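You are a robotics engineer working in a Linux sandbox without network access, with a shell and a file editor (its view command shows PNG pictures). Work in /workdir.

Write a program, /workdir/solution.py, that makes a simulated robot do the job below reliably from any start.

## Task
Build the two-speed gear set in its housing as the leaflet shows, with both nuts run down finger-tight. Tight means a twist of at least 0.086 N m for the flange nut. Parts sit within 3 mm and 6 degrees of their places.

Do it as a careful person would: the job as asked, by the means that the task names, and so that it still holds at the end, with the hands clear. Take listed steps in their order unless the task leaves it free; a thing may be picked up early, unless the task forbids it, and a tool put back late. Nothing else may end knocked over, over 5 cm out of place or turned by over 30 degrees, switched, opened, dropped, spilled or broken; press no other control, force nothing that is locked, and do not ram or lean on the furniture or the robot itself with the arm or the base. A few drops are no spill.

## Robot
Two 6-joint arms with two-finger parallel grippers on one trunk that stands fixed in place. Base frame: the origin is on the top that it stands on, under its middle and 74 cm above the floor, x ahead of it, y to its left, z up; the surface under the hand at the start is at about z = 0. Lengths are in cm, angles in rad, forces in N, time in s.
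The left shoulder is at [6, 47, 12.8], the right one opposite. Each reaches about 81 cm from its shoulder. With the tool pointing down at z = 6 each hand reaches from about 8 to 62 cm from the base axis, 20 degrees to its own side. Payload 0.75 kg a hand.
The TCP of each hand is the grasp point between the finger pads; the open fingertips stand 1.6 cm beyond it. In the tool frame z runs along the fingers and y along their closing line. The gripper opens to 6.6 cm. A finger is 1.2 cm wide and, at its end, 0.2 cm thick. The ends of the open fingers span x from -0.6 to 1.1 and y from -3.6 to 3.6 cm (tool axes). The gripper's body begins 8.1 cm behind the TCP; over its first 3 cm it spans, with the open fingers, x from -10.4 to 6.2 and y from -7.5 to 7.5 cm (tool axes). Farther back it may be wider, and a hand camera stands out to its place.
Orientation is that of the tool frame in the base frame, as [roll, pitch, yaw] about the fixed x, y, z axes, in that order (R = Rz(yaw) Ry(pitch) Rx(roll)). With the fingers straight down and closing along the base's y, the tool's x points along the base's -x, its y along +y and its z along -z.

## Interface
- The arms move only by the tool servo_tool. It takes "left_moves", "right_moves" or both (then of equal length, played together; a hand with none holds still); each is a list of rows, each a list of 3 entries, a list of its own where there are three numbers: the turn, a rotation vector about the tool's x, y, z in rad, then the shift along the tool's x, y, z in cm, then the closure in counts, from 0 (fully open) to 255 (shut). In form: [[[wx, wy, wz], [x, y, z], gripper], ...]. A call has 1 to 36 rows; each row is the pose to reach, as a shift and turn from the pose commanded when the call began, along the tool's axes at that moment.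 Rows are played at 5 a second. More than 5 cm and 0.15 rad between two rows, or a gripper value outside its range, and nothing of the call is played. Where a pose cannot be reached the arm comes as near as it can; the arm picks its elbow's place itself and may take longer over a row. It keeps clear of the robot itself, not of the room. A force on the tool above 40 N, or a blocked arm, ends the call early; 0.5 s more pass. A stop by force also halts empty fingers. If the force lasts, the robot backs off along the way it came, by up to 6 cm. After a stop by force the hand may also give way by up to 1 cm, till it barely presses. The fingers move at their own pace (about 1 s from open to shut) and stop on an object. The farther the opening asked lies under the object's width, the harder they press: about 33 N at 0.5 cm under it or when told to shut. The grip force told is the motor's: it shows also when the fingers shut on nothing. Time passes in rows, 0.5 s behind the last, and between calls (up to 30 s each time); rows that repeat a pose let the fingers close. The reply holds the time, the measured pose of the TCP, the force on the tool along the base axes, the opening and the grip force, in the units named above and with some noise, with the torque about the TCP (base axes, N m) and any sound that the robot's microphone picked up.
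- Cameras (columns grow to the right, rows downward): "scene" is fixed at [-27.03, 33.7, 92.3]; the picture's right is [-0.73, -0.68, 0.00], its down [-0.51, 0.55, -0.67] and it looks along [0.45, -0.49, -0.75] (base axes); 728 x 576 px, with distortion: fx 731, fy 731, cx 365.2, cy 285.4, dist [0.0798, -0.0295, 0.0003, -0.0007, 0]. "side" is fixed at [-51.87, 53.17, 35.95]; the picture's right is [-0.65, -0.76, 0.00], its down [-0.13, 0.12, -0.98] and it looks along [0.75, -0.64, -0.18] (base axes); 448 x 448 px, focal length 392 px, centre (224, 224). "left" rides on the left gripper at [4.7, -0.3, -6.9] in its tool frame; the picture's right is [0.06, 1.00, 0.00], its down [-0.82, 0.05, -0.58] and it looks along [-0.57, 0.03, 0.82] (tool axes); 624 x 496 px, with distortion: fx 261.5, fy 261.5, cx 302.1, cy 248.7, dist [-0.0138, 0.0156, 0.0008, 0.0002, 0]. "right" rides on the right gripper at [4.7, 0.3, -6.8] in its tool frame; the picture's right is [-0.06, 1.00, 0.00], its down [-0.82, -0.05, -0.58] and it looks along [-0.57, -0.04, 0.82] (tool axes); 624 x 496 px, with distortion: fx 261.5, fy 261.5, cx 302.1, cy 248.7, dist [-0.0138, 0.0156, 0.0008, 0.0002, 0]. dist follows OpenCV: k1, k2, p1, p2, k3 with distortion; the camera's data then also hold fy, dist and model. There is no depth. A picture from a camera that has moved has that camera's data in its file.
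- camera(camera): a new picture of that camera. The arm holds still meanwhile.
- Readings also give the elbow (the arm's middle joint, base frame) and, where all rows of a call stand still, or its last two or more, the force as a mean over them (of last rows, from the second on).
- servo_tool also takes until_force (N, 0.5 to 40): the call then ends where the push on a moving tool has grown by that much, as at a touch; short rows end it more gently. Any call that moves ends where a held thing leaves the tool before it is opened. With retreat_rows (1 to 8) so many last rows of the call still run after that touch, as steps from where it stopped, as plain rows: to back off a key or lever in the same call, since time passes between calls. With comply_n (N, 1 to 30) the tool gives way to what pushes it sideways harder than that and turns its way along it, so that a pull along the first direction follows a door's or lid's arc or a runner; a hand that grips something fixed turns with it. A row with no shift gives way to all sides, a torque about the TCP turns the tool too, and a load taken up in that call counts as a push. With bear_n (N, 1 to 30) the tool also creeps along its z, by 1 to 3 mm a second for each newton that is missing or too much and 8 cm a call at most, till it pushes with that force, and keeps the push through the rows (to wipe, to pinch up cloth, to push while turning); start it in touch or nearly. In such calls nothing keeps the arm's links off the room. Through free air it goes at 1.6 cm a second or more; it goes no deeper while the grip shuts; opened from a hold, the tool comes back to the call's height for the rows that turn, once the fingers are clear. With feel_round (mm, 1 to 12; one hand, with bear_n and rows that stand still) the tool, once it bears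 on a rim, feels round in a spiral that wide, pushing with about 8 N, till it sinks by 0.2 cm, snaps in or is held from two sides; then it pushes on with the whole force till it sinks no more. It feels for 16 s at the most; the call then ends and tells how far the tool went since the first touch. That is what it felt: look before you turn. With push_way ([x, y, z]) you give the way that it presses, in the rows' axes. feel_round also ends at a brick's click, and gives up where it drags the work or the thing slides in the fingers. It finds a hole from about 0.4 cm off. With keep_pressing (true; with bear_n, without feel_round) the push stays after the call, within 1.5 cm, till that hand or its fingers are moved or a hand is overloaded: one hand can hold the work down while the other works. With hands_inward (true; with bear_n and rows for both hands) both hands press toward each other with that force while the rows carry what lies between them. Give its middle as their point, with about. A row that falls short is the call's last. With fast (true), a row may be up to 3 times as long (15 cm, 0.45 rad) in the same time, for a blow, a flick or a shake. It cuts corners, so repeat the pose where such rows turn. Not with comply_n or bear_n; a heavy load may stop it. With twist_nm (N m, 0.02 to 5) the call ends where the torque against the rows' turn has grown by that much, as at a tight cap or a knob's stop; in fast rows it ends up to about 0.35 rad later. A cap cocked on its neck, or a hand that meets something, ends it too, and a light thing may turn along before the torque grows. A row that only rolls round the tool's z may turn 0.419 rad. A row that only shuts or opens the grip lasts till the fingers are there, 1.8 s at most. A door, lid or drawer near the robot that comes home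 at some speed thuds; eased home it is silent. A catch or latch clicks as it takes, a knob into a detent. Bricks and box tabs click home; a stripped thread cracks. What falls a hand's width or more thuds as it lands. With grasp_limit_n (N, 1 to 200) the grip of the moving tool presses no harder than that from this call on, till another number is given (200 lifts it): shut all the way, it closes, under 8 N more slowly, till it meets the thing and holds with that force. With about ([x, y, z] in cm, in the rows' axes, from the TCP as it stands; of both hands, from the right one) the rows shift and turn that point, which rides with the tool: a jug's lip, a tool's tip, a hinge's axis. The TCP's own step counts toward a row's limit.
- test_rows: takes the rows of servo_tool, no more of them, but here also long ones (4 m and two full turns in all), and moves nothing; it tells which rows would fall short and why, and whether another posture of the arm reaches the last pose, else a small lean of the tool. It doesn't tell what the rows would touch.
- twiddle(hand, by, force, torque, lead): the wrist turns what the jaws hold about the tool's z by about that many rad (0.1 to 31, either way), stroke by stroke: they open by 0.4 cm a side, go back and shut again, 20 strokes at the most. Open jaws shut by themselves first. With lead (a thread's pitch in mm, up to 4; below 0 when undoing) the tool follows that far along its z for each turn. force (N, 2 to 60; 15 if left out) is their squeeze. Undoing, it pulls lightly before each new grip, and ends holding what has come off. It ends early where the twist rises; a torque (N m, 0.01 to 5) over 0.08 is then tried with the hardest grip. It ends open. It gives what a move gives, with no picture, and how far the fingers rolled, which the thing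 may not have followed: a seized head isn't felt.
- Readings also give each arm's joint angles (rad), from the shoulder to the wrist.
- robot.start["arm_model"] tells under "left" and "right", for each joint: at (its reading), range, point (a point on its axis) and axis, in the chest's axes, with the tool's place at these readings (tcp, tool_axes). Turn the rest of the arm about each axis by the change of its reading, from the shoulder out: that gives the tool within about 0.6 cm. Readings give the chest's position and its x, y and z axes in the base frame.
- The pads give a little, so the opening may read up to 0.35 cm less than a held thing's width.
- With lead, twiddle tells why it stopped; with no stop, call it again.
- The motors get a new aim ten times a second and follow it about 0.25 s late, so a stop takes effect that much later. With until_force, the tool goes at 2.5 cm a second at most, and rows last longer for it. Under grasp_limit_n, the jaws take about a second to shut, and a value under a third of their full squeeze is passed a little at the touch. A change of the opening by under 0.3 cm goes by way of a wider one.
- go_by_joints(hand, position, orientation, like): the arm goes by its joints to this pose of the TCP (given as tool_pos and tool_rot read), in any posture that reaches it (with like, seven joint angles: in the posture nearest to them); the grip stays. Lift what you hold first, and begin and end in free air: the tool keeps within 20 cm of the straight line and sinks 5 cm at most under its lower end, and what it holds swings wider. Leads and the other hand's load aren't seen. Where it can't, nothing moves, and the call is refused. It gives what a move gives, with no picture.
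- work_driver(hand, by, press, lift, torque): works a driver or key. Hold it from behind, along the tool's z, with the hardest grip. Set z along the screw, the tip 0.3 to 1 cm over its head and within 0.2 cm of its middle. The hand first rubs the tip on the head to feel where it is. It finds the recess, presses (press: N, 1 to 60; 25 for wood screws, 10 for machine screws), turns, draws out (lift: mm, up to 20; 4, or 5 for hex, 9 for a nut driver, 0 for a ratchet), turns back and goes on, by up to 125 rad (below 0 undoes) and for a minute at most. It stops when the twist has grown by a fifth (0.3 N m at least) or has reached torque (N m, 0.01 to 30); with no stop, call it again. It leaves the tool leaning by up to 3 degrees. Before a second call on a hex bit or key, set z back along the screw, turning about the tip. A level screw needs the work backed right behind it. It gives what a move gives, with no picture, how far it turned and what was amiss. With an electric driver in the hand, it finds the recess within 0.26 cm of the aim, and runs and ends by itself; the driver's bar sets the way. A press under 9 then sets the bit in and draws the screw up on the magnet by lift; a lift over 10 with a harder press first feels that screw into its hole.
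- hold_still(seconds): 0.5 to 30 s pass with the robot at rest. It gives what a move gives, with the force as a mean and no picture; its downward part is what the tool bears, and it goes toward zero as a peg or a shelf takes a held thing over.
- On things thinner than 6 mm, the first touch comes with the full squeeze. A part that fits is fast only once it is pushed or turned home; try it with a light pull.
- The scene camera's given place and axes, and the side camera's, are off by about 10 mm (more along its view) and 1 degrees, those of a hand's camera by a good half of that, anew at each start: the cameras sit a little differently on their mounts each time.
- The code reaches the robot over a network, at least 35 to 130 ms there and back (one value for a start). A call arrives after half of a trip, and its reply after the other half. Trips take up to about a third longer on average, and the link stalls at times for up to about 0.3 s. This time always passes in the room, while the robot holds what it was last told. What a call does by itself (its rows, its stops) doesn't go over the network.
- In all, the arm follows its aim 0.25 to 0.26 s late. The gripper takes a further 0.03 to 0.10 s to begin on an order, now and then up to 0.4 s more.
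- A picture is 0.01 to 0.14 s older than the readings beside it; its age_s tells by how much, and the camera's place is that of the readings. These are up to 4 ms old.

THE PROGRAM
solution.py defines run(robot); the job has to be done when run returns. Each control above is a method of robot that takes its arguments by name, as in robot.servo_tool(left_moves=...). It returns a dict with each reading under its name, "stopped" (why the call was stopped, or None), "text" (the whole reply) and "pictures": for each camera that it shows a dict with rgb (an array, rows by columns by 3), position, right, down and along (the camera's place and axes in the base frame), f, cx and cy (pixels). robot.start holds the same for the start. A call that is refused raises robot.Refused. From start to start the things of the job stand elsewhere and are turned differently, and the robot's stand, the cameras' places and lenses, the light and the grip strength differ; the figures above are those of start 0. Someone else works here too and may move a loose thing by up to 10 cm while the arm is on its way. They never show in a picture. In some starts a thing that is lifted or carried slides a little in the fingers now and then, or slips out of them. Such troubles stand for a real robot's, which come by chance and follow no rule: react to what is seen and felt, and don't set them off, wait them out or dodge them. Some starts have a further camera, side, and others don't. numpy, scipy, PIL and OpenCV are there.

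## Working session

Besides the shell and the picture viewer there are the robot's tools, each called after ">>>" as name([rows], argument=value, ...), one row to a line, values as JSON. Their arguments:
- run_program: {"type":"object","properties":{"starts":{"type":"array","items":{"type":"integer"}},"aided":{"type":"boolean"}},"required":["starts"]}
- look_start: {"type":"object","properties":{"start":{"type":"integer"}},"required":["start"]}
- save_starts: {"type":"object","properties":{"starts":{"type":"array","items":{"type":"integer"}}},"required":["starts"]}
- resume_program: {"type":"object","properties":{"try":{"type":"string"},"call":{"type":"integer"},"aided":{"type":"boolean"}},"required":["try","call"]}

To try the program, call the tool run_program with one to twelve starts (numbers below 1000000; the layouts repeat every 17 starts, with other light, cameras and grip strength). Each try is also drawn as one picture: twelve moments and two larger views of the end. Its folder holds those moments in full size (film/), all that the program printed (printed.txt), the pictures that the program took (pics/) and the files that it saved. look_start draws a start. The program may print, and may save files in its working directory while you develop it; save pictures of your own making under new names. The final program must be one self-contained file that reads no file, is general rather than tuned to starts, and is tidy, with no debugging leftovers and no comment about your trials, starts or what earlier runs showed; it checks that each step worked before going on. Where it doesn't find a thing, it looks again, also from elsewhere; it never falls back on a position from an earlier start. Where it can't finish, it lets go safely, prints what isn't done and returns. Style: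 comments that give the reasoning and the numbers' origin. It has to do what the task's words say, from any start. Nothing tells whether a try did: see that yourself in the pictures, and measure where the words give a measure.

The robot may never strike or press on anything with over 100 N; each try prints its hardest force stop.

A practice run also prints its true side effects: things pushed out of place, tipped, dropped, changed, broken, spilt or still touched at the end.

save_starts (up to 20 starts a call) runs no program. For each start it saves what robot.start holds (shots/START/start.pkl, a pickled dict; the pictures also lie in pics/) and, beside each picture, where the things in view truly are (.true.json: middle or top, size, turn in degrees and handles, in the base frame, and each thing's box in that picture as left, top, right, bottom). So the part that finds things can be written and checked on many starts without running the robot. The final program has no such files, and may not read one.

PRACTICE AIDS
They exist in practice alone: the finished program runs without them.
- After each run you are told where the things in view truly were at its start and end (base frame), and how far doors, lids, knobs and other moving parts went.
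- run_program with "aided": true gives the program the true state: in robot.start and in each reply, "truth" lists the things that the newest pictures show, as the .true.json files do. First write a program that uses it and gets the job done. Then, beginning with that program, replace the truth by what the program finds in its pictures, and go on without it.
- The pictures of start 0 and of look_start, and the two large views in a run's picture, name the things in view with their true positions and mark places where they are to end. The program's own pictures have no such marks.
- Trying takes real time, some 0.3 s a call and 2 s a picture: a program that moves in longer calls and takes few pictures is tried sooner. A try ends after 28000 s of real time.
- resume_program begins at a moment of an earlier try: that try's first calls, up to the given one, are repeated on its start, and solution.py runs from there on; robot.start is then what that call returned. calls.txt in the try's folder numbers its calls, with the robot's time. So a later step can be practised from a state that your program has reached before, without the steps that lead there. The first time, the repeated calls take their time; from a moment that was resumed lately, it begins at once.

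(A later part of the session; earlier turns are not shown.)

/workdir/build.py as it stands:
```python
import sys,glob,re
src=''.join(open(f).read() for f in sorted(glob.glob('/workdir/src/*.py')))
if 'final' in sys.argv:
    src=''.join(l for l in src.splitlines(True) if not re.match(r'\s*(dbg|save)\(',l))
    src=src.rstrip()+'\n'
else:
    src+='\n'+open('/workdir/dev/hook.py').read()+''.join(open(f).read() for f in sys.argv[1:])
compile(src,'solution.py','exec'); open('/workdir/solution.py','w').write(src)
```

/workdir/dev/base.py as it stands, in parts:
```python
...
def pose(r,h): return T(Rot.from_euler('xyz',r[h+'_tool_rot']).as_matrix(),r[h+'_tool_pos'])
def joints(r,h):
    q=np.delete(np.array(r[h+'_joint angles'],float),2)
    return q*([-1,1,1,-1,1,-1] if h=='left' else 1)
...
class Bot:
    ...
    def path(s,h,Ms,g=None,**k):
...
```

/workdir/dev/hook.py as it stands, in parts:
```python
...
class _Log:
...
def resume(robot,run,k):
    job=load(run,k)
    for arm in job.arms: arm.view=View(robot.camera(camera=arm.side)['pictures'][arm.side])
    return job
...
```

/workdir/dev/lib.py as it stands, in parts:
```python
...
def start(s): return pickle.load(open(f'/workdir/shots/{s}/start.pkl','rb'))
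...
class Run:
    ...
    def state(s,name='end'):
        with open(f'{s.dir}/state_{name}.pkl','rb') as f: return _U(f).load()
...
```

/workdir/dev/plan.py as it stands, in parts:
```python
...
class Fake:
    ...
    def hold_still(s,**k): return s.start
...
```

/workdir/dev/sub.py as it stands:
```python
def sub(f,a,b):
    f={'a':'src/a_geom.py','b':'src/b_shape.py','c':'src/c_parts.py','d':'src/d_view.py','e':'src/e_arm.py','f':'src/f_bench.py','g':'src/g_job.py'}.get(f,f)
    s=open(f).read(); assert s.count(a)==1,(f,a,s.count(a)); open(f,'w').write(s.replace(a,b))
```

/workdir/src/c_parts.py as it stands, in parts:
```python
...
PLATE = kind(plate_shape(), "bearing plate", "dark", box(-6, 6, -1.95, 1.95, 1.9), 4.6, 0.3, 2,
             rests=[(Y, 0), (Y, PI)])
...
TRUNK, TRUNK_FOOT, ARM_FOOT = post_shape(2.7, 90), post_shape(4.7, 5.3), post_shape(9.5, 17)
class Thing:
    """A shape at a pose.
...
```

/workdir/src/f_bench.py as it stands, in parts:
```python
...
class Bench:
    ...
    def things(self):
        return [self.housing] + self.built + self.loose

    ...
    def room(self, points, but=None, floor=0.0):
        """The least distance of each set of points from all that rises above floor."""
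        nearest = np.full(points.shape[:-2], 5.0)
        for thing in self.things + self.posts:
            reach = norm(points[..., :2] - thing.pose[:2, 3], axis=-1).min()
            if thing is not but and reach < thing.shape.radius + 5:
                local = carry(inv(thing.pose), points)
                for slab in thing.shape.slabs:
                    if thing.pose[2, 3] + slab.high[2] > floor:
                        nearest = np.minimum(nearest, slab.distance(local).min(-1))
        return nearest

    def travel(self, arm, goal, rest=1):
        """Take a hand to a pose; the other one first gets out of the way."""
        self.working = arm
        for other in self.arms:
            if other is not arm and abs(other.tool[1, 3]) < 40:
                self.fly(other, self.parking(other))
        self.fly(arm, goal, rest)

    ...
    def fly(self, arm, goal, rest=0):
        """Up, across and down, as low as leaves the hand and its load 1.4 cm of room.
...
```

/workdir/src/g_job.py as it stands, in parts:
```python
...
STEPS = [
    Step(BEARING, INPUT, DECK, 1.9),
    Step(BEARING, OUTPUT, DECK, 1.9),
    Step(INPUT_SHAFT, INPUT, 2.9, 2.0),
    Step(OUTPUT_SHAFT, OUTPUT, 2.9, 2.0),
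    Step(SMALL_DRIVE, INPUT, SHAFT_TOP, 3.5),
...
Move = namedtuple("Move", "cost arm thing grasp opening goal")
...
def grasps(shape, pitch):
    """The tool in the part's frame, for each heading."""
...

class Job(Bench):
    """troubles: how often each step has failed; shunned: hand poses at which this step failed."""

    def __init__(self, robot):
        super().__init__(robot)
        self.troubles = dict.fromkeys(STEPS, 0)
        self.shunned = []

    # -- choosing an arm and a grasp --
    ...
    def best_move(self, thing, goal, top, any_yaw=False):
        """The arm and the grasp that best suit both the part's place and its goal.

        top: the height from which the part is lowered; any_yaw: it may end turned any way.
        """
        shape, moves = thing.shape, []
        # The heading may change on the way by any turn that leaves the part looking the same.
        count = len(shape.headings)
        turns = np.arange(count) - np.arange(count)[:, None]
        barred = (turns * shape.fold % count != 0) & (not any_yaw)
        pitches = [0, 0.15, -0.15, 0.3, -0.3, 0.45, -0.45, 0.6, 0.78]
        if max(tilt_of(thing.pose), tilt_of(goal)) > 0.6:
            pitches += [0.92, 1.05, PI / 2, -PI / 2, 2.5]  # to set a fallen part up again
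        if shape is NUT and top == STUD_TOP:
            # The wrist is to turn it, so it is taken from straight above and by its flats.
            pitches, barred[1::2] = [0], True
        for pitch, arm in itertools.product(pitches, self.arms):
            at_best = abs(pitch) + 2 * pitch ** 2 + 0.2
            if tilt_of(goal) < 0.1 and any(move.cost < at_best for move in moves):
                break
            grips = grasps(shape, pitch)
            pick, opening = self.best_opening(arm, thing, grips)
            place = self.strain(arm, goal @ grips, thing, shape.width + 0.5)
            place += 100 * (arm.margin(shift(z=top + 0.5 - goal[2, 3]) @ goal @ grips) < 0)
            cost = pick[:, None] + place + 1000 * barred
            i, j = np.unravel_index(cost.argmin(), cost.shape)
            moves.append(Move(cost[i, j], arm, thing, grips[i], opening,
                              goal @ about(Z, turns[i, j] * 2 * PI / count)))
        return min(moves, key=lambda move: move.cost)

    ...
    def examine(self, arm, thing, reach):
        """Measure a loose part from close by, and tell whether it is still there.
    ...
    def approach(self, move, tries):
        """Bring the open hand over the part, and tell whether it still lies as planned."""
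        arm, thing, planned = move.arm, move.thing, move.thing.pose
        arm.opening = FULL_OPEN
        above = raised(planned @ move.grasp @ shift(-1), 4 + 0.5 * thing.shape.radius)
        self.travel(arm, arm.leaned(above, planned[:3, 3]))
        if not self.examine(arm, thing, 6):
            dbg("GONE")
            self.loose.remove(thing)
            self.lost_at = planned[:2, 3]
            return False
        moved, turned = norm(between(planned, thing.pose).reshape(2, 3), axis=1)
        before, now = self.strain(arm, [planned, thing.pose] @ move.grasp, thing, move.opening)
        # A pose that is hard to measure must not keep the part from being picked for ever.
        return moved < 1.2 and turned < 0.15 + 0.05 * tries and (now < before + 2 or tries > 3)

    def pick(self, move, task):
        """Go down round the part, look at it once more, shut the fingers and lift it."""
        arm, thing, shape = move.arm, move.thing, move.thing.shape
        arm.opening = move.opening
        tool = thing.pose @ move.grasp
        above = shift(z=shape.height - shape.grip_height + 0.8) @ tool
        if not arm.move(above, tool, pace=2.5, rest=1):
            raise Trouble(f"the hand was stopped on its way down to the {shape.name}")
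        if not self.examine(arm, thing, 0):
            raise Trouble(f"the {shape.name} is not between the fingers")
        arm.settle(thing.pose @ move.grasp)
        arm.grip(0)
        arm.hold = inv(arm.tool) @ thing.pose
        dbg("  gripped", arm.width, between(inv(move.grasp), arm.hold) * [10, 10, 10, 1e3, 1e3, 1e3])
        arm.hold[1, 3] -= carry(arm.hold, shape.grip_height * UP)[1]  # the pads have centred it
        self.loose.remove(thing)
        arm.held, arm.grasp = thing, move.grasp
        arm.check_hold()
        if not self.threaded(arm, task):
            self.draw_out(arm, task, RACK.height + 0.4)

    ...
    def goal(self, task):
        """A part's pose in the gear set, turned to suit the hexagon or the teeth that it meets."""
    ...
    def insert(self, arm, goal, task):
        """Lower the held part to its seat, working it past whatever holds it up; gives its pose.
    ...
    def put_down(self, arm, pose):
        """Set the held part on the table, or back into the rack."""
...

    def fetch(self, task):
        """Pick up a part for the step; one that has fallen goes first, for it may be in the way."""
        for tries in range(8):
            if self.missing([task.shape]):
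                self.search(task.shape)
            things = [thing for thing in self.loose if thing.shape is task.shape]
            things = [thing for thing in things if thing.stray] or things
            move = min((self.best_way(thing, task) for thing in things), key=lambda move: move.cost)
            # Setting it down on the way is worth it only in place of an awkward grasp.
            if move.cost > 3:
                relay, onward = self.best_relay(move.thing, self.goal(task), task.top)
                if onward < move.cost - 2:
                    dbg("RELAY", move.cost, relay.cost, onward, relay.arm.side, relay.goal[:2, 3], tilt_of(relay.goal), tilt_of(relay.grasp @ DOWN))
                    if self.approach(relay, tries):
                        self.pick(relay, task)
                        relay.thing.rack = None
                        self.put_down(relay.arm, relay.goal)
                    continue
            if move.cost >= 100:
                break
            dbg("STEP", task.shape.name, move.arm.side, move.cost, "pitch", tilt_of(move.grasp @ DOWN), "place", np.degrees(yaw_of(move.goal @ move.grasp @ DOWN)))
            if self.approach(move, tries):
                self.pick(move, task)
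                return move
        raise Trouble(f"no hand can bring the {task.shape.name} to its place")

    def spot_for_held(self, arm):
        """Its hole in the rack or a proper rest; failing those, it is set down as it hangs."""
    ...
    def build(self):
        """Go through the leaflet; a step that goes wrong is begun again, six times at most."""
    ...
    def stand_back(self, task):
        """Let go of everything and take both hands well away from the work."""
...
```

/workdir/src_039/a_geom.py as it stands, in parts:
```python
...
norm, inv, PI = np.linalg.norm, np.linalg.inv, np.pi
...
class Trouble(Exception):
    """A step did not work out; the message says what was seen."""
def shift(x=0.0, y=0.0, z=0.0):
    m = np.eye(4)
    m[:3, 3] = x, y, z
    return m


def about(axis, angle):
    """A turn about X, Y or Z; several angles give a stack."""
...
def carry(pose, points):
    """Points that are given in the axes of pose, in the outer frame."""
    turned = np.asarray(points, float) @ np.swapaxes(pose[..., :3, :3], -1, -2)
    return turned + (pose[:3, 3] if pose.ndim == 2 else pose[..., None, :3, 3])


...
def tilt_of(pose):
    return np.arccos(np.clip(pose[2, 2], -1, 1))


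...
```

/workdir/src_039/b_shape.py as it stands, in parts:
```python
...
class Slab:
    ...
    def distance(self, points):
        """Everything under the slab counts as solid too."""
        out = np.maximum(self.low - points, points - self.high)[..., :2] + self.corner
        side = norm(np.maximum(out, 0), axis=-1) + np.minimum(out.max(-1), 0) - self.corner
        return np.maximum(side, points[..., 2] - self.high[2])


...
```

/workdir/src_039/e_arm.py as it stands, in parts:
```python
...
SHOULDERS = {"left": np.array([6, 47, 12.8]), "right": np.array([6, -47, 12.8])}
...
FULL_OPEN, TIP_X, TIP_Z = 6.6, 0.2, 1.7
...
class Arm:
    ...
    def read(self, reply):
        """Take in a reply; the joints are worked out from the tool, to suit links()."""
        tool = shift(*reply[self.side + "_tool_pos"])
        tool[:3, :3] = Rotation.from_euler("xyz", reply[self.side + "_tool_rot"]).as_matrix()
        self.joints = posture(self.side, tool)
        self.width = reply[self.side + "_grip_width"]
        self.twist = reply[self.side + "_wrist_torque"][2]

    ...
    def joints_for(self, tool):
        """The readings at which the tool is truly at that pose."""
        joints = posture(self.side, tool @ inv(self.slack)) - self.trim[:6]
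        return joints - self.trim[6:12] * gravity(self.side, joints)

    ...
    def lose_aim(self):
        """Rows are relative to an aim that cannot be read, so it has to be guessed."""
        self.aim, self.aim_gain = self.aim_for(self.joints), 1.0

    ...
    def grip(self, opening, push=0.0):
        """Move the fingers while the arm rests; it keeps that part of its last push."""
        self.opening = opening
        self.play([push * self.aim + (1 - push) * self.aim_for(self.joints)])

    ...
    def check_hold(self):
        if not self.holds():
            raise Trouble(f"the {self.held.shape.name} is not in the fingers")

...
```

View /workdir/v/a.png

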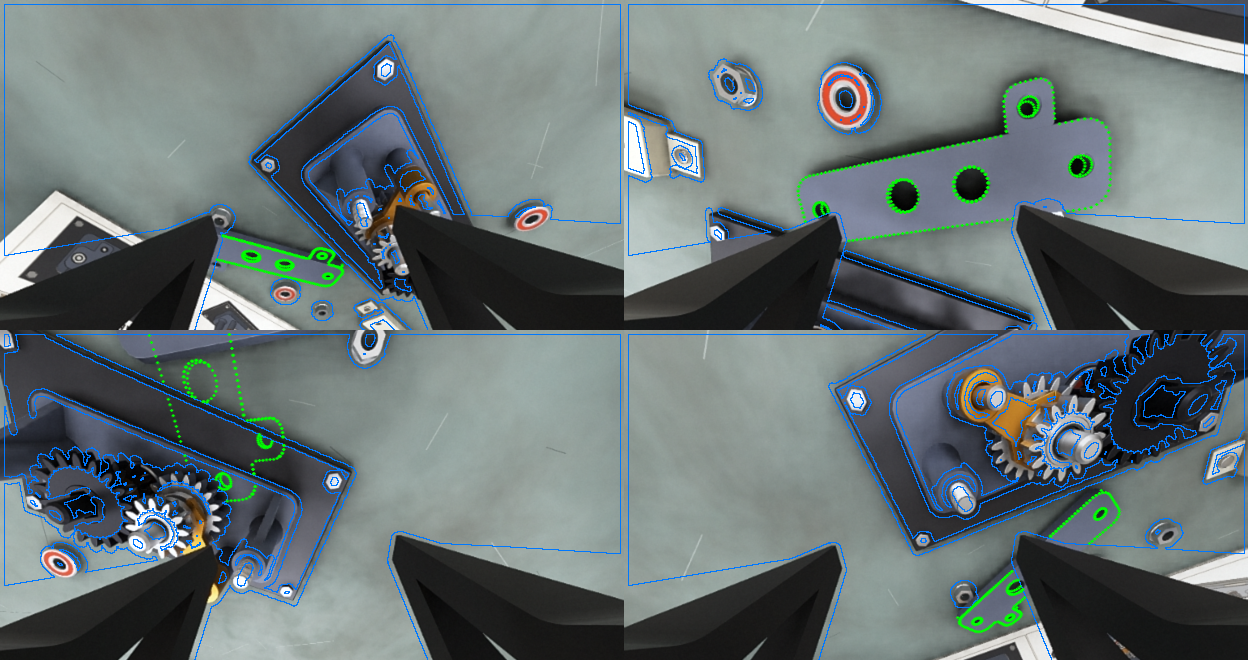

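```bash
cd /workdir && cat > /tmp/e.py <<'EOF'
exec(open('dev/sub.py').read())
sub('g','''            grips = grasps(shape, pitch)
''','''            grips = grasps(shape, pitch)
            if upturned(thing):
                grips = shape.rests[1] @ grips
''')
sub('g','''class Job(Bench):''','''def upturned(thing):
    """Whether it is the plate, lying on its top. It is too long to be rolled over on the table."""
    return thing.shape is PLATE and tilt_of(thing.pose) > PI / 2


class Job(Bench):''')
sub('g','''    def fetch(self, task):''','''    def plan_turn(self, thing):
        """The move that holds the plate on end in the air, the other hand, and its grasp there."""
        plans = []
        # The plate's top faces the second hand, which grips 2.2 cm (two fingers' widths) higher.
        for x, yaw, end, taker in itertools.product((14, 18, 24), (-0.5, 0, 0.5), (-1, 1), self.arms):
            facing = yaw + np.sign(SHOULDERS[taker.side][1]) * end * PI / 2
            meeting = shift(x, 0, 22) @ about(Z, facing) @ about(Y, end * PI / 2)
            move = self.best_move(thing, meeting, 22)
            takes = shift(-2.2 * end) @ np.vstack([grasps(PLATE, 0.6), grasps(PLATE, 0.78)])
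            strain = self.strain(taker, meeting @ takes, thing, FULL_OPEN)
            strain += self.strain(taker, meeting @ shift(z=6) @ takes, thing, FULL_OPEN)
            cost = move.cost + strain.min() + 100 * (move.arm is taker)
            dbg("  turn", x, yaw, end, taker.side, move.arm.side, move.cost, strain)
            plans.append((cost, move, taker, takes[strain.argmin()]))
        cost, *plan = min(plans, key=lambda plan: plan[0])
        if cost >= 100:
            raise Trouble("no hand can take the bearing plate, which lies upside down")
        return plan

    def fetch(self, task):''')
EOF
python /tmp/e.py; cat > /tmp/st.py <<'EOF'
import sys; sys.path.insert(0,'dev'); exec(open('dev/lib.py').read())
POST=TRUNK
def dbg(*a): print(*a)
R=Run('039_start132'); job=R.state(12); job.loose=[t for t in job.loose if t.shape is not PLATE]; ims=[]
job.trunk = [Thing(TRUNK, shift(2.2) @ about(Y, -0.32)), Thing(TRUNK_FOOT, np.eye(4))]; job.posts=job.trunk+job.posts[1:]
th=Thing(PLATE,shift(44.8,2.2,0.3)@about(Z,np.radians(119))@PLATE.rests[1],stray=True); job.loose.append(th)
t=time.time(); m,tk,take=job.plan_turn(th); print(time.time()-t,m.arm.joints_for(m.goal@m.grasp),tk.joints_for(m.goal@take),m.arm.joints_for(th.pose@m.grasp))
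EOF
python /tmp/st.py
```

```text
  turn 14 -0.5 -1 left right 5.378964306076644 [24.265  6.105 28.887  4.541]
  turn 14 -0.5 -1 right left 8.432850472918881 [25.634  6.211 29.404  4.691]
  turn 14 -0.5 1 left right 15.42130446130425 [ 6.105 24.265  4.541 28.887]
  turn 14 -0.5 1 right left 4.886522448103131 [ 6.211 25.634  4.691 29.404]
  turn 14 0 -1 left right 5.745847214878465 [226.118   7.122 229.816   5.825]
  turn 14 0 -1 right left 9.368911549983128 [226.623   6.927 230.321   5.306]
  turn 14 0 1 left right 106.85568135752793 [  7.122 226.118   5.825 229.816]
  turn 14 0 1 right left 5.849462113791505 [  6.927 226.623   5.306 230.321]
  turn 14 0.5 -1 left right 5.291419622891661 [225.974   6.186 229.729   4.662]
  turn 14 0.5 -1 right left 9.106701051933006 [ 24.56    6.084 129.      4.518]
  turn 14 0.5 1 left right 14.819988661538922 [  6.186 225.974   4.662 229.729]
  turn 14 0.5 1 right left 5.179729067106224 [  6.084  24.56    4.518 129.   ]
  turn 18 -0.5 -1 left right 5.411710790911622 [24.282  6.093 28.835  4.522]
  turn 18 -0.5 -1 right left 8.42093633372003 [225.834   6.422 229.559   4.812]
  turn 18 -0.5 1 left right 106.52154493356107 [ 6.093 24.282  4.522 28.835]
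  turn 18 -0.5 1 right left 4.885362131684203 [  6.422 225.834   4.812 229.559]
  turn 18 0 -1 left right 5.400009421749848 [225.705   6.553 229.43    4.888]
  turn 18 0 -1 right left 9.059663598021086 [226.209   6.402 229.934   4.734]
  turn 18 0 1 left right 106.5098435643993 [  6.553 225.705   4.888 229.43 ]
  turn 18 0 1 right left 5.565940229713823 [  6.402 226.209   4.734 229.934]
  turn 18 0.5 -1 left right 5.281791441481202 [226.342   6.501 230.065   4.726]
  turn 18 0.5 -1 right left 9.380865439163964 [ 24.473   6.073 128.947   4.499]
  turn 18 0.5 1 left right 14.724976153105686 [  6.501 226.342   4.726 230.065]
  turn 18 0.5 1 right left 5.5428130294387845 [  6.073  24.473   4.499 128.947]
  turn 24 -0.5 -1 left right 6.228528352017834 [24.269  6.084 28.709  4.503]
  turn 24 -0.5 -1 right left 8.403082876823133 [226.367   7.24  230.043   6.288]
  turn 24 -0.5 1 left right 107.30608237078353 [ 6.084 24.269  4.503 28.709]
  turn 24 -0.5 1 right left 4.885743989701611 [  7.24  226.367   6.288 230.043]
  turn 24 0 -1 left right 5.3620761492157545 [25.219  6.208 28.963  4.686]
  turn 24 0 -1 right left 8.640759342951924 [ 25.722   6.182 229.307   4.657]
  turn 24 0 1 left right 106.47191029186521 [ 6.208 25.219  4.686 28.963]
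  turn 24 0 1 right left 5.101095159357011 [  6.182  25.722   4.657 229.307]
  turn 24 0.5 -1 left right 5.272278065525569 [226.874   7.357 230.55    5.776]
  turn 24 0.5 -1 right left 107.2692070455305 [24.459  6.064 28.9    4.481]
  turn 24 0.5 1 left right 14.731523965234999 [  7.357 226.874   5.776 230.55 ]
  turn 24 0.5 1 right left 5.922591431745052 [ 6.064 24.459  4.481 28.9  ]
6.676436424255371 [-1.096  0.046  1.919 -1.191  0.934 -1.459] [ 1.568 -0.08   1.799 -0.526  0.8   -2.429] [-0.859  0.666  1.342 -0.07   0.718  0.3  ]
```

```bash
cd /workdir && cat > /tmp/e.py <<'EOF'
exec(open('dev/sub.py').read())
s=open('src/g_job.py').read()
a=s.index('    def plan_turn(self'); b=s.index('    def fetch(self')
s=s[:a]+'''    def best_meeting(self, thing):
        """The move that holds the plate on end in the air, and the other hand's move to take it."""
        plans = []
        # In front of the housing, the plate's top faces the second hand. That one grips 2.2 cm
        # higher than the first, which is more than a slanted finger is wide.
        for yaw, end, taker in itertools.product((-0.5, 0.5), (-1, 1), self.arms):
            facing = yaw + np.sign(SHOULDERS[taker.side][1]) * end * PI / 2
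            meeting = shift(14, 0, 22) @ about(Z, facing) @ about(Y, end * PI / 2)
            give = self.best_move(thing, meeting, meeting[2, 3])
            grips = shift(-2.2 * end) @ grasps(PLATE, 0.78)
            strain = self.strain(taker, meeting @ grips, thing, FULL_OPEN)
            take = Move(strain.min(), taker, thing, grips[strain.argmin()], FULL_OPEN, None)
            plans.append((give.cost + take.cost + 100 * (give.arm is taker), give, take))
        cost, give, take = min(plans, key=lambda plan: plan[0])
        if cost >= 100:
            raise Trouble("no hand can take the bearing plate, which lies upside down")
        return give, take

    def turn_over(self, thing, task, tries):
        """Pass the upturned plate from hand to hand, and set it on the table the right way up."""
        give, take = self.best_meeting(thing)
        giver, taker = give.arm, take.arm
        if not self.approach(give, tries):
            return
        self.pick(give, task)
        self.travel(giver, give.goal @ inv(giver.hold))
        giver.check_hold()
        thing.pose, taker.opening = giver.tool @ giver.hold, FULL_OPEN
        self.fly(taker, thing.pose @ shift(z=6) @ take.grasp, 1)
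        for gap in shift(z=2), shift():
            if not (self.examine(taker, thing, 0)
                    and taker.move(thing.pose @ gap @ take.grasp, pace=1.5, rest=1)):
                raise Trouble("the second hand does not get to the bearing plate")
        self.seize(take)
        giver.held = None
        giver.grip(FULL_OPEN)
        giver.move(giver.tool @ shift(z=-6), pace=1.5)
        self.put_down(taker, self.spot_for_held(taker))

'''+s[b:]
open('src/g_job.py','w').write(s)
sub('g','''    def pick(self, move, task):
        """Go down round the part, look at it once more, shut the fingers and lift it."""
        arm, thing, shape = move.arm, move.thing, move.thing.shape
        arm.opening = move.opening
        tool = thing.pose @ move.grasp
        above = shift(z=shape.height - shape.grip_height + 0.8) @ tool
        if not arm.move(above, tool, pace=2.5, rest=1):
            raise Trouble(f"the hand was stopped on its way down to the {shape.name}")
        if not self.examine(arm, thing, 0):
''','''    def seize(self, move):
        """Look at the part between the open fingers, line them up with it and shut them."""
        arm, thing, shape = move.arm, move.thing, move.thing.shape
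        if not self.examine(arm, thing, 0):
''')
sub('g','''        self.loose.remove(thing)
        arm.held, arm.grasp = thing, move.grasp
        arm.check_hold()
''','''        self.loose = [other for other in self.loose if other is not thing]
        arm.held, arm.grasp = thing, move.grasp
        arm.check_hold()

    def pick(self, move, task):
        """Go down round the part, grip it and lift it."""
        arm, shape = move.arm, move.thing.shape
        arm.opening = move.opening
        tool = move.thing.pose @ move.grasp
        above = shift(z=shape.height - shape.grip_height + 0.8) @ tool
        if not arm.move(above, tool, pace=2.5, rest=1):
            raise Trouble(f"the hand was stopped on its way down to the {shape.name}")
        self.seize(move)
''')
sub('g','''            things = [thing for thing in things if thing.stray] or things
''','''            things = [thing for thing in things if thing.stray] or things
            if upturned(things[0]):
                dbg("TURN")
                self.turn_over(things[0], task, tries)
                continue
''')
EOF
python /tmp/e.py
cat > x.py <<'EOF'
def dev_run(robot):
    job=resume(robot,'039_start132',12); k=12
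    job.trunk = [Thing(TRUNK, shift(2.2) @ about(Y, -0.32)), Thing(TRUNK_FOOT, np.eye(4))]; job.posts=job.trunk+job.posts[1:]
    for a in job.arms: a.read(robot.hold_still(seconds=.5)); a.lose_aim()
    job.arms[1].aim=job.arms[1].joints.copy()
    job.loose=[t for t in job.loose if t.shape is not PLATE]; job.lost_at=np.array([33,-3.]); job.working=job.arms[1]
    del STEPS[k+1:]
    job.build(); job.stand_back(STEPS[-1])
POST=TRUNK
EOF
python build.py x.py
```

```text
(no output)
```

>>> resume_program(try="039_start132", call=324, aided=true)

```text
start 132: the program ran to its end; ended at 823 s after 60 calls; force stops 0; side effects: none; picture: runs/047_start132/film.png
truly, at the start (base frame, cm): ball bearing middle [47.7, 8.7, 0.5], turned -51.0 degrees; ball bearing middle [32.9, 46.5, 0.5], turned 144.0 degrees; ball bearing middle [19.4, 15.4, 0.5], turned -162.0 degrees; ball bearing middle [21.2, 22.8, 0.5], turned -36.0 degrees; input shaft middle [41.0, 32.5, 5.0], turned -25.0 degrees; output shaft middle [41.0, 27.5, 5.0], turned -12.0 degrees; small drive gear middle [29.3, 37.7, 0.7], turned -34.0 degrees; large driven gear middle [21.1, -2.0, 0.7], turned 99.0 degrees; large drive gear middle [29.0, -17.2, 0.7], turned 80.0 degrees; small driven gear middle [10.8, 15.3, 0.7], turned 133.0 degrees; spacer sleeve middle [41.8, 14.3, 1.0], turned 37.0 degrees; grooved shift collar middle [9.6, -21.3, 1.0], turned -19.0 degrees; shift fork middle [16.2, -22.7, 1.2], turned 101.0 degrees; shift rail middle [41.0, 22.5, 3.8], turned 92.0 degrees; bearing plate middle [42.0, -29.7, 0.5], turned -175.0 degrees; flange nut middle [44.8, -5.0, 0.5], turned -27.0 degrees
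truly, at the end (base frame, cm): ball bearing middle [47.7, 8.7, 0.5], turned -51.0 degrees; ball bearing middle [31.0, 7.1, 2.4], turned 110.0 degrees; ball bearing middle [19.4, 15.4, 0.5], turned -162.0 degrees; ball bearing middle [31.0, 3.0, 2.4], turned -56.0 degrees; input shaft middle [31.0, 7.1, 6.1], turned -35.0 degrees; output shaft middle [31.0, 3.0, 6.1], turned -79.0 degrees; small drive gear middle [31.0, 7.1, 4.2], turned -98.0 degrees; large driven gear middle [31.0, 2.9, 4.2], turned -176.0 degrees; large drive gear middle [31.0, 7.1, 7.6], turned 150.0 degrees; small driven gear middle [31.0, 3.0, 7.6], turned 46.0 degrees; spacer sleeve middle [31.0, 7.0, 5.9], turned -20.0 degrees; grooved shift collar middle [31.0, 2.9, 5.9], turned 11.0 degrees; shift fork middle [29.2, 1.2, 6.7], turned -135.0 degrees; shift rail middle [27.6, -0.5, 6.8], turned 94.0 degrees; bearing plate middle [29.9, 5.0, 9.0], turned -90.0 degrees; flange nut middle [44.8, -5.0, 0.5], turned -27.0 degrees
calls 60 sim 822.9 real 393 cpu 215
```

```bash
cd /workdir && for r in $(ls runs | tail -1); do W=190 ./lg $r | grep -v "sight\|held\|bring" | head -70; done
```

```text
[4 559s] STATE 12
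[4 559s] fly right [31.1 -6.2 15.0] room 1.747 z 13.228 2
[6 561s] strays [(0.42, ([45.28, 2.17, 1.41]), 3.02), (0.42, ([45.26, 2.16, 1.43]), 3.02)] ['bearing plate [45.6, 2.6] z[-0.4, 2.1] tilt172 yaw-61.0']
[6 561s] fly right [43.3 0.2 10.2] room 1.805 z 17.02 2
[8 594s] checked 0.44 0.526 [45.2 2.1 1.5] [-0.1 -0.1 -1.0] ERR [5.5 0.5 -0.1] tilt172 yaw26
[8 594s] fly right [34.1 -3.3 15.4] room 3.105 z 10.043 2
[10 626s] strays [(0.18, ([39.64, 14.93, 3.4 ]), 3.14), (0.17, ([36.99, 14.4 , 2.81]), 3.14)] ['bearing plate [45.6, 2.6] z[-0.4, 2.1] tilt172 yaw-61.0']
[10 626s] fly right [30.1 -3.7 15.2] room 2.781 z 15.375 2
[13 662s] strays [(0.39, ([45.24, 2.13, 1.43]), 3.01), (0.39, ([45.21, 2.11, 1.47]), 3.01)] ['bearing plate [45.6, 2.6] z[-0.4, 2.1] tilt172 yaw-61.0']
[13 662s] fly right [43.3 0.2 10.2] room 1.737 z 15.08 2
[16 698s] checked 0.591 0.651 [45.2 2.1 1.5] [-0.1 -0.1 -1.0] ERR [5.1 0.5 -0.5] tilt172 yaw24
[16 698s] TURN
[16 698s] fly right [28.0 -43.2 18.0] room 0.008 z 19.618 3
[18 734s] fly left [45.5 2.0 11.7] room -2.23 z 18.336 3
[20 741s] examine [(0.83, 269, ([-0.05, -0.12, -0.28, -0.03, -0.03, -0. ]))]
[22 746s] examine [(0.69, 291, ([ 0.1 , -0.06, 0.16, 0.01, 0.02, 0. ]))]
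[22 746s] grasp off [-0.1 0.9 0.5 -6.8 -29.7 3.1]
[23 748s] gripped 4.58 [0.4 -1.4 0.1 7.9 28.6 -2.5]
[24 750s] fly left [14.5 1.0 22.6] room 2.028 z 7.129 3
[25 757s] fly right [10.0 -6.8 24.4] room 5.0 z 18.055 2
[28 763s] examine [(0.75, 288, ([-0.05, 0.05, -0.09, 0.02, 0.01, -0. ]))]
[30 765s] examine [(0.79, 266, ([ 0.01, 0.03, 0.03, -0. , -0. , -0. ]))]
[32 767s] examine [(0.79, 225, ([-0.02, 0.04, -0.03, -0. , -0. , 0. ]))]
[32 767s] grasp off [1.2 1.3 -0.2 -0.1 -3.4 -0.6]
[33 769s] gripped 4.55 [-0.3 -0.2 0.7 -2.2 -2.2 -0.1]
[35 773s] fly left [28.0 43.2 18.0] room 5.0 z 24.898 2
[36 776s] fly right [39.1 -22.5 3.3] room 3.485 z 24.417 2
[40 785s] STEP bearing plate right 1.202 pitch 0.15 place 90.423
[40 785s] fly right [38.3 -20.9 10.9] room 2.225 z 5.201 2
[43 791s] examine [(0.93, 283, ([-0.04, 0.04, 0.08, 0. , 0. , -0. ]))]
[45 796s] examine [(0.67, 293, ([-0.03, -0.02, -0.06, 0. , 0.01, 0. ]))]
[45 796s] grasp off [1.5 -0.3 0.5 3.7 -9.0 -9.9]
[46 798s] gripped 4.58 [0.4 0.9 -0.1 5.1 9.0 8.6]
[47 800s] fly right [31.7 5.0 14.1] room 3.258 z 16.113 2
[58 818s] seated 0.708 257 [0.2 0.4 -0.5 -10.3 6.3 -1.4] ERR [6.5 -0.6 -0.1] tilt0 yaw0
[58 818s] TRUTH ['bearing plate [29.9, 5.0] z[8.5, 9.5] tilt0 yaw-90.0']
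[58 818s] STATE 17
[58 818s] fly right [28.0 -43.2 18.0] room 1.479 z 12.954 2
[59 822s] fly left [28.0 43.2 18.0] room 5.0 z 17.858 2
```

```bash
cd /workdir && cat > /tmp/e.py <<'EOF'
exec(open('dev/sub.py').read())
sub('f','''                local = carry(inv(thing.pose), points)
                for slab in thing.shape.slabs:
                    if thing.pose[2, 3] + slab.high[2] > floor:
                        nearest = np.minimum(nearest, slab.distance(local).min(-1))
''','''                local = carry(inv(thing.pose), points)
                # Only a part that has fallen over has free space beyond its foot.
                beyond = -local[..., 2] if tilt_of(thing.pose) > 1 else -np.inf
                for slab in thing.shape.slabs:
                    if thing.pose[2, 3] + slab.high[2] > floor:
                        gaps = np.maximum(slab.distance(local), beyond)
                        nearest = np.minimum(nearest, gaps.min(-1))
''')
EOF
python /tmp/e.py; ls runs/047_start132/film; C=3 python dev/show.py 047_start132 1 0 28_right 32_right 22_left
```

```text
00_0s.png
01_28s.png
02_90s.png
03_132s.png
04_166s.png
05_209s.png
06_261s.png
07_330s.png
08_414s.png
09_541s.png
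10_695s.png
11_823s.pngTraceback (most recent call last):
  File "/workdir/dev/show.py", line 7, in <module>
    n=min(R.pics,key=lambda p:abs(int(p.split('_')[0])-int(a)-.1))
  File "/workdir/dev/show.py", line 7, in <lambda>
    n=min(R.pics,key=lambda p:abs(int(p.split('_')[0])-int(a)-.1))
                                                       ~~~^^^
ValueError: invalid literal for int() with base 10: '28_right'
```

View /workdir/v/a.png

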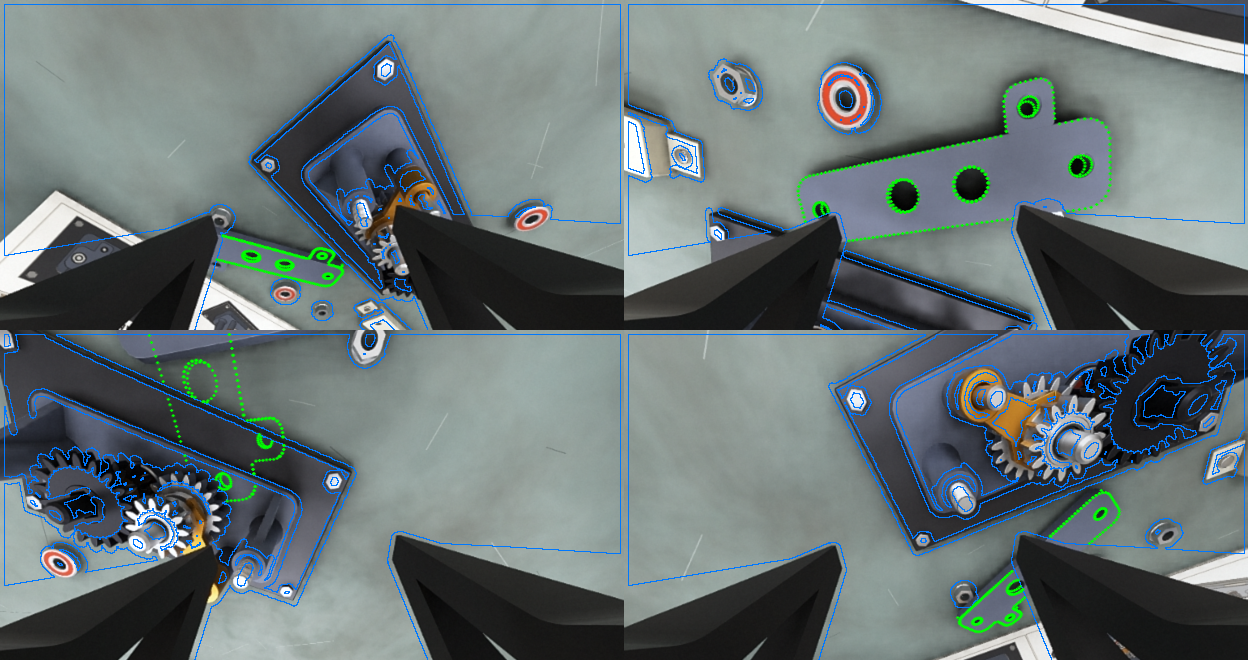

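```bash
cd /workdir && cat > dev/x_slip.py <<'EOF'
# dev only: the fingers open for a moment in mid-carry
_hover=Job.hover; _ga=_Log.__getattr__; _slip={}
def hover(job,arm,pose):
    task=STEPS[len(job.built)]; n=len(job.built)
    rng=np.random.default_rng(int(abs(job.robot.start['left_tool_pos'][0])*100)*17+n)
    if n not in _slip and rng.random()<CHANCE.get(task.shape,CHANCE[None]):
        _slip[n]=1; _slip['now']=(rng.uniform(*(0.5,0.9) if task.shape is PLATE else (0.05,0.85)),round(255*max(1-(task.shape.width+.8)/6.6,0)))
        dbg('DROP',task.shape.name,_slip['now'][0])
    return _hover(job,arm,pose)
Job.hover=hover
def _ga2(s,n):
    f=_ga(s,n)
    if n!='servo_tool': return f
    def _g(**k):
        rows=k.get('left_moves') or k.get('right_moves')
        if 'now' in _slip and rows[0][2]==255:
            u,c=_slip.pop('now'); i=min(int(u*len(rows)),len(rows)-4)
            for r in rows[i:i+3]: r[2]=c
        return f(**k)
    return _g
_Log.__getattr__=_ga2
EOF
echo "CHANCE={PLATE:1,NUT:.5,None:.06}" > x.py; python build.py dev/x_slip.py x.py
```

```text
(no output)
```

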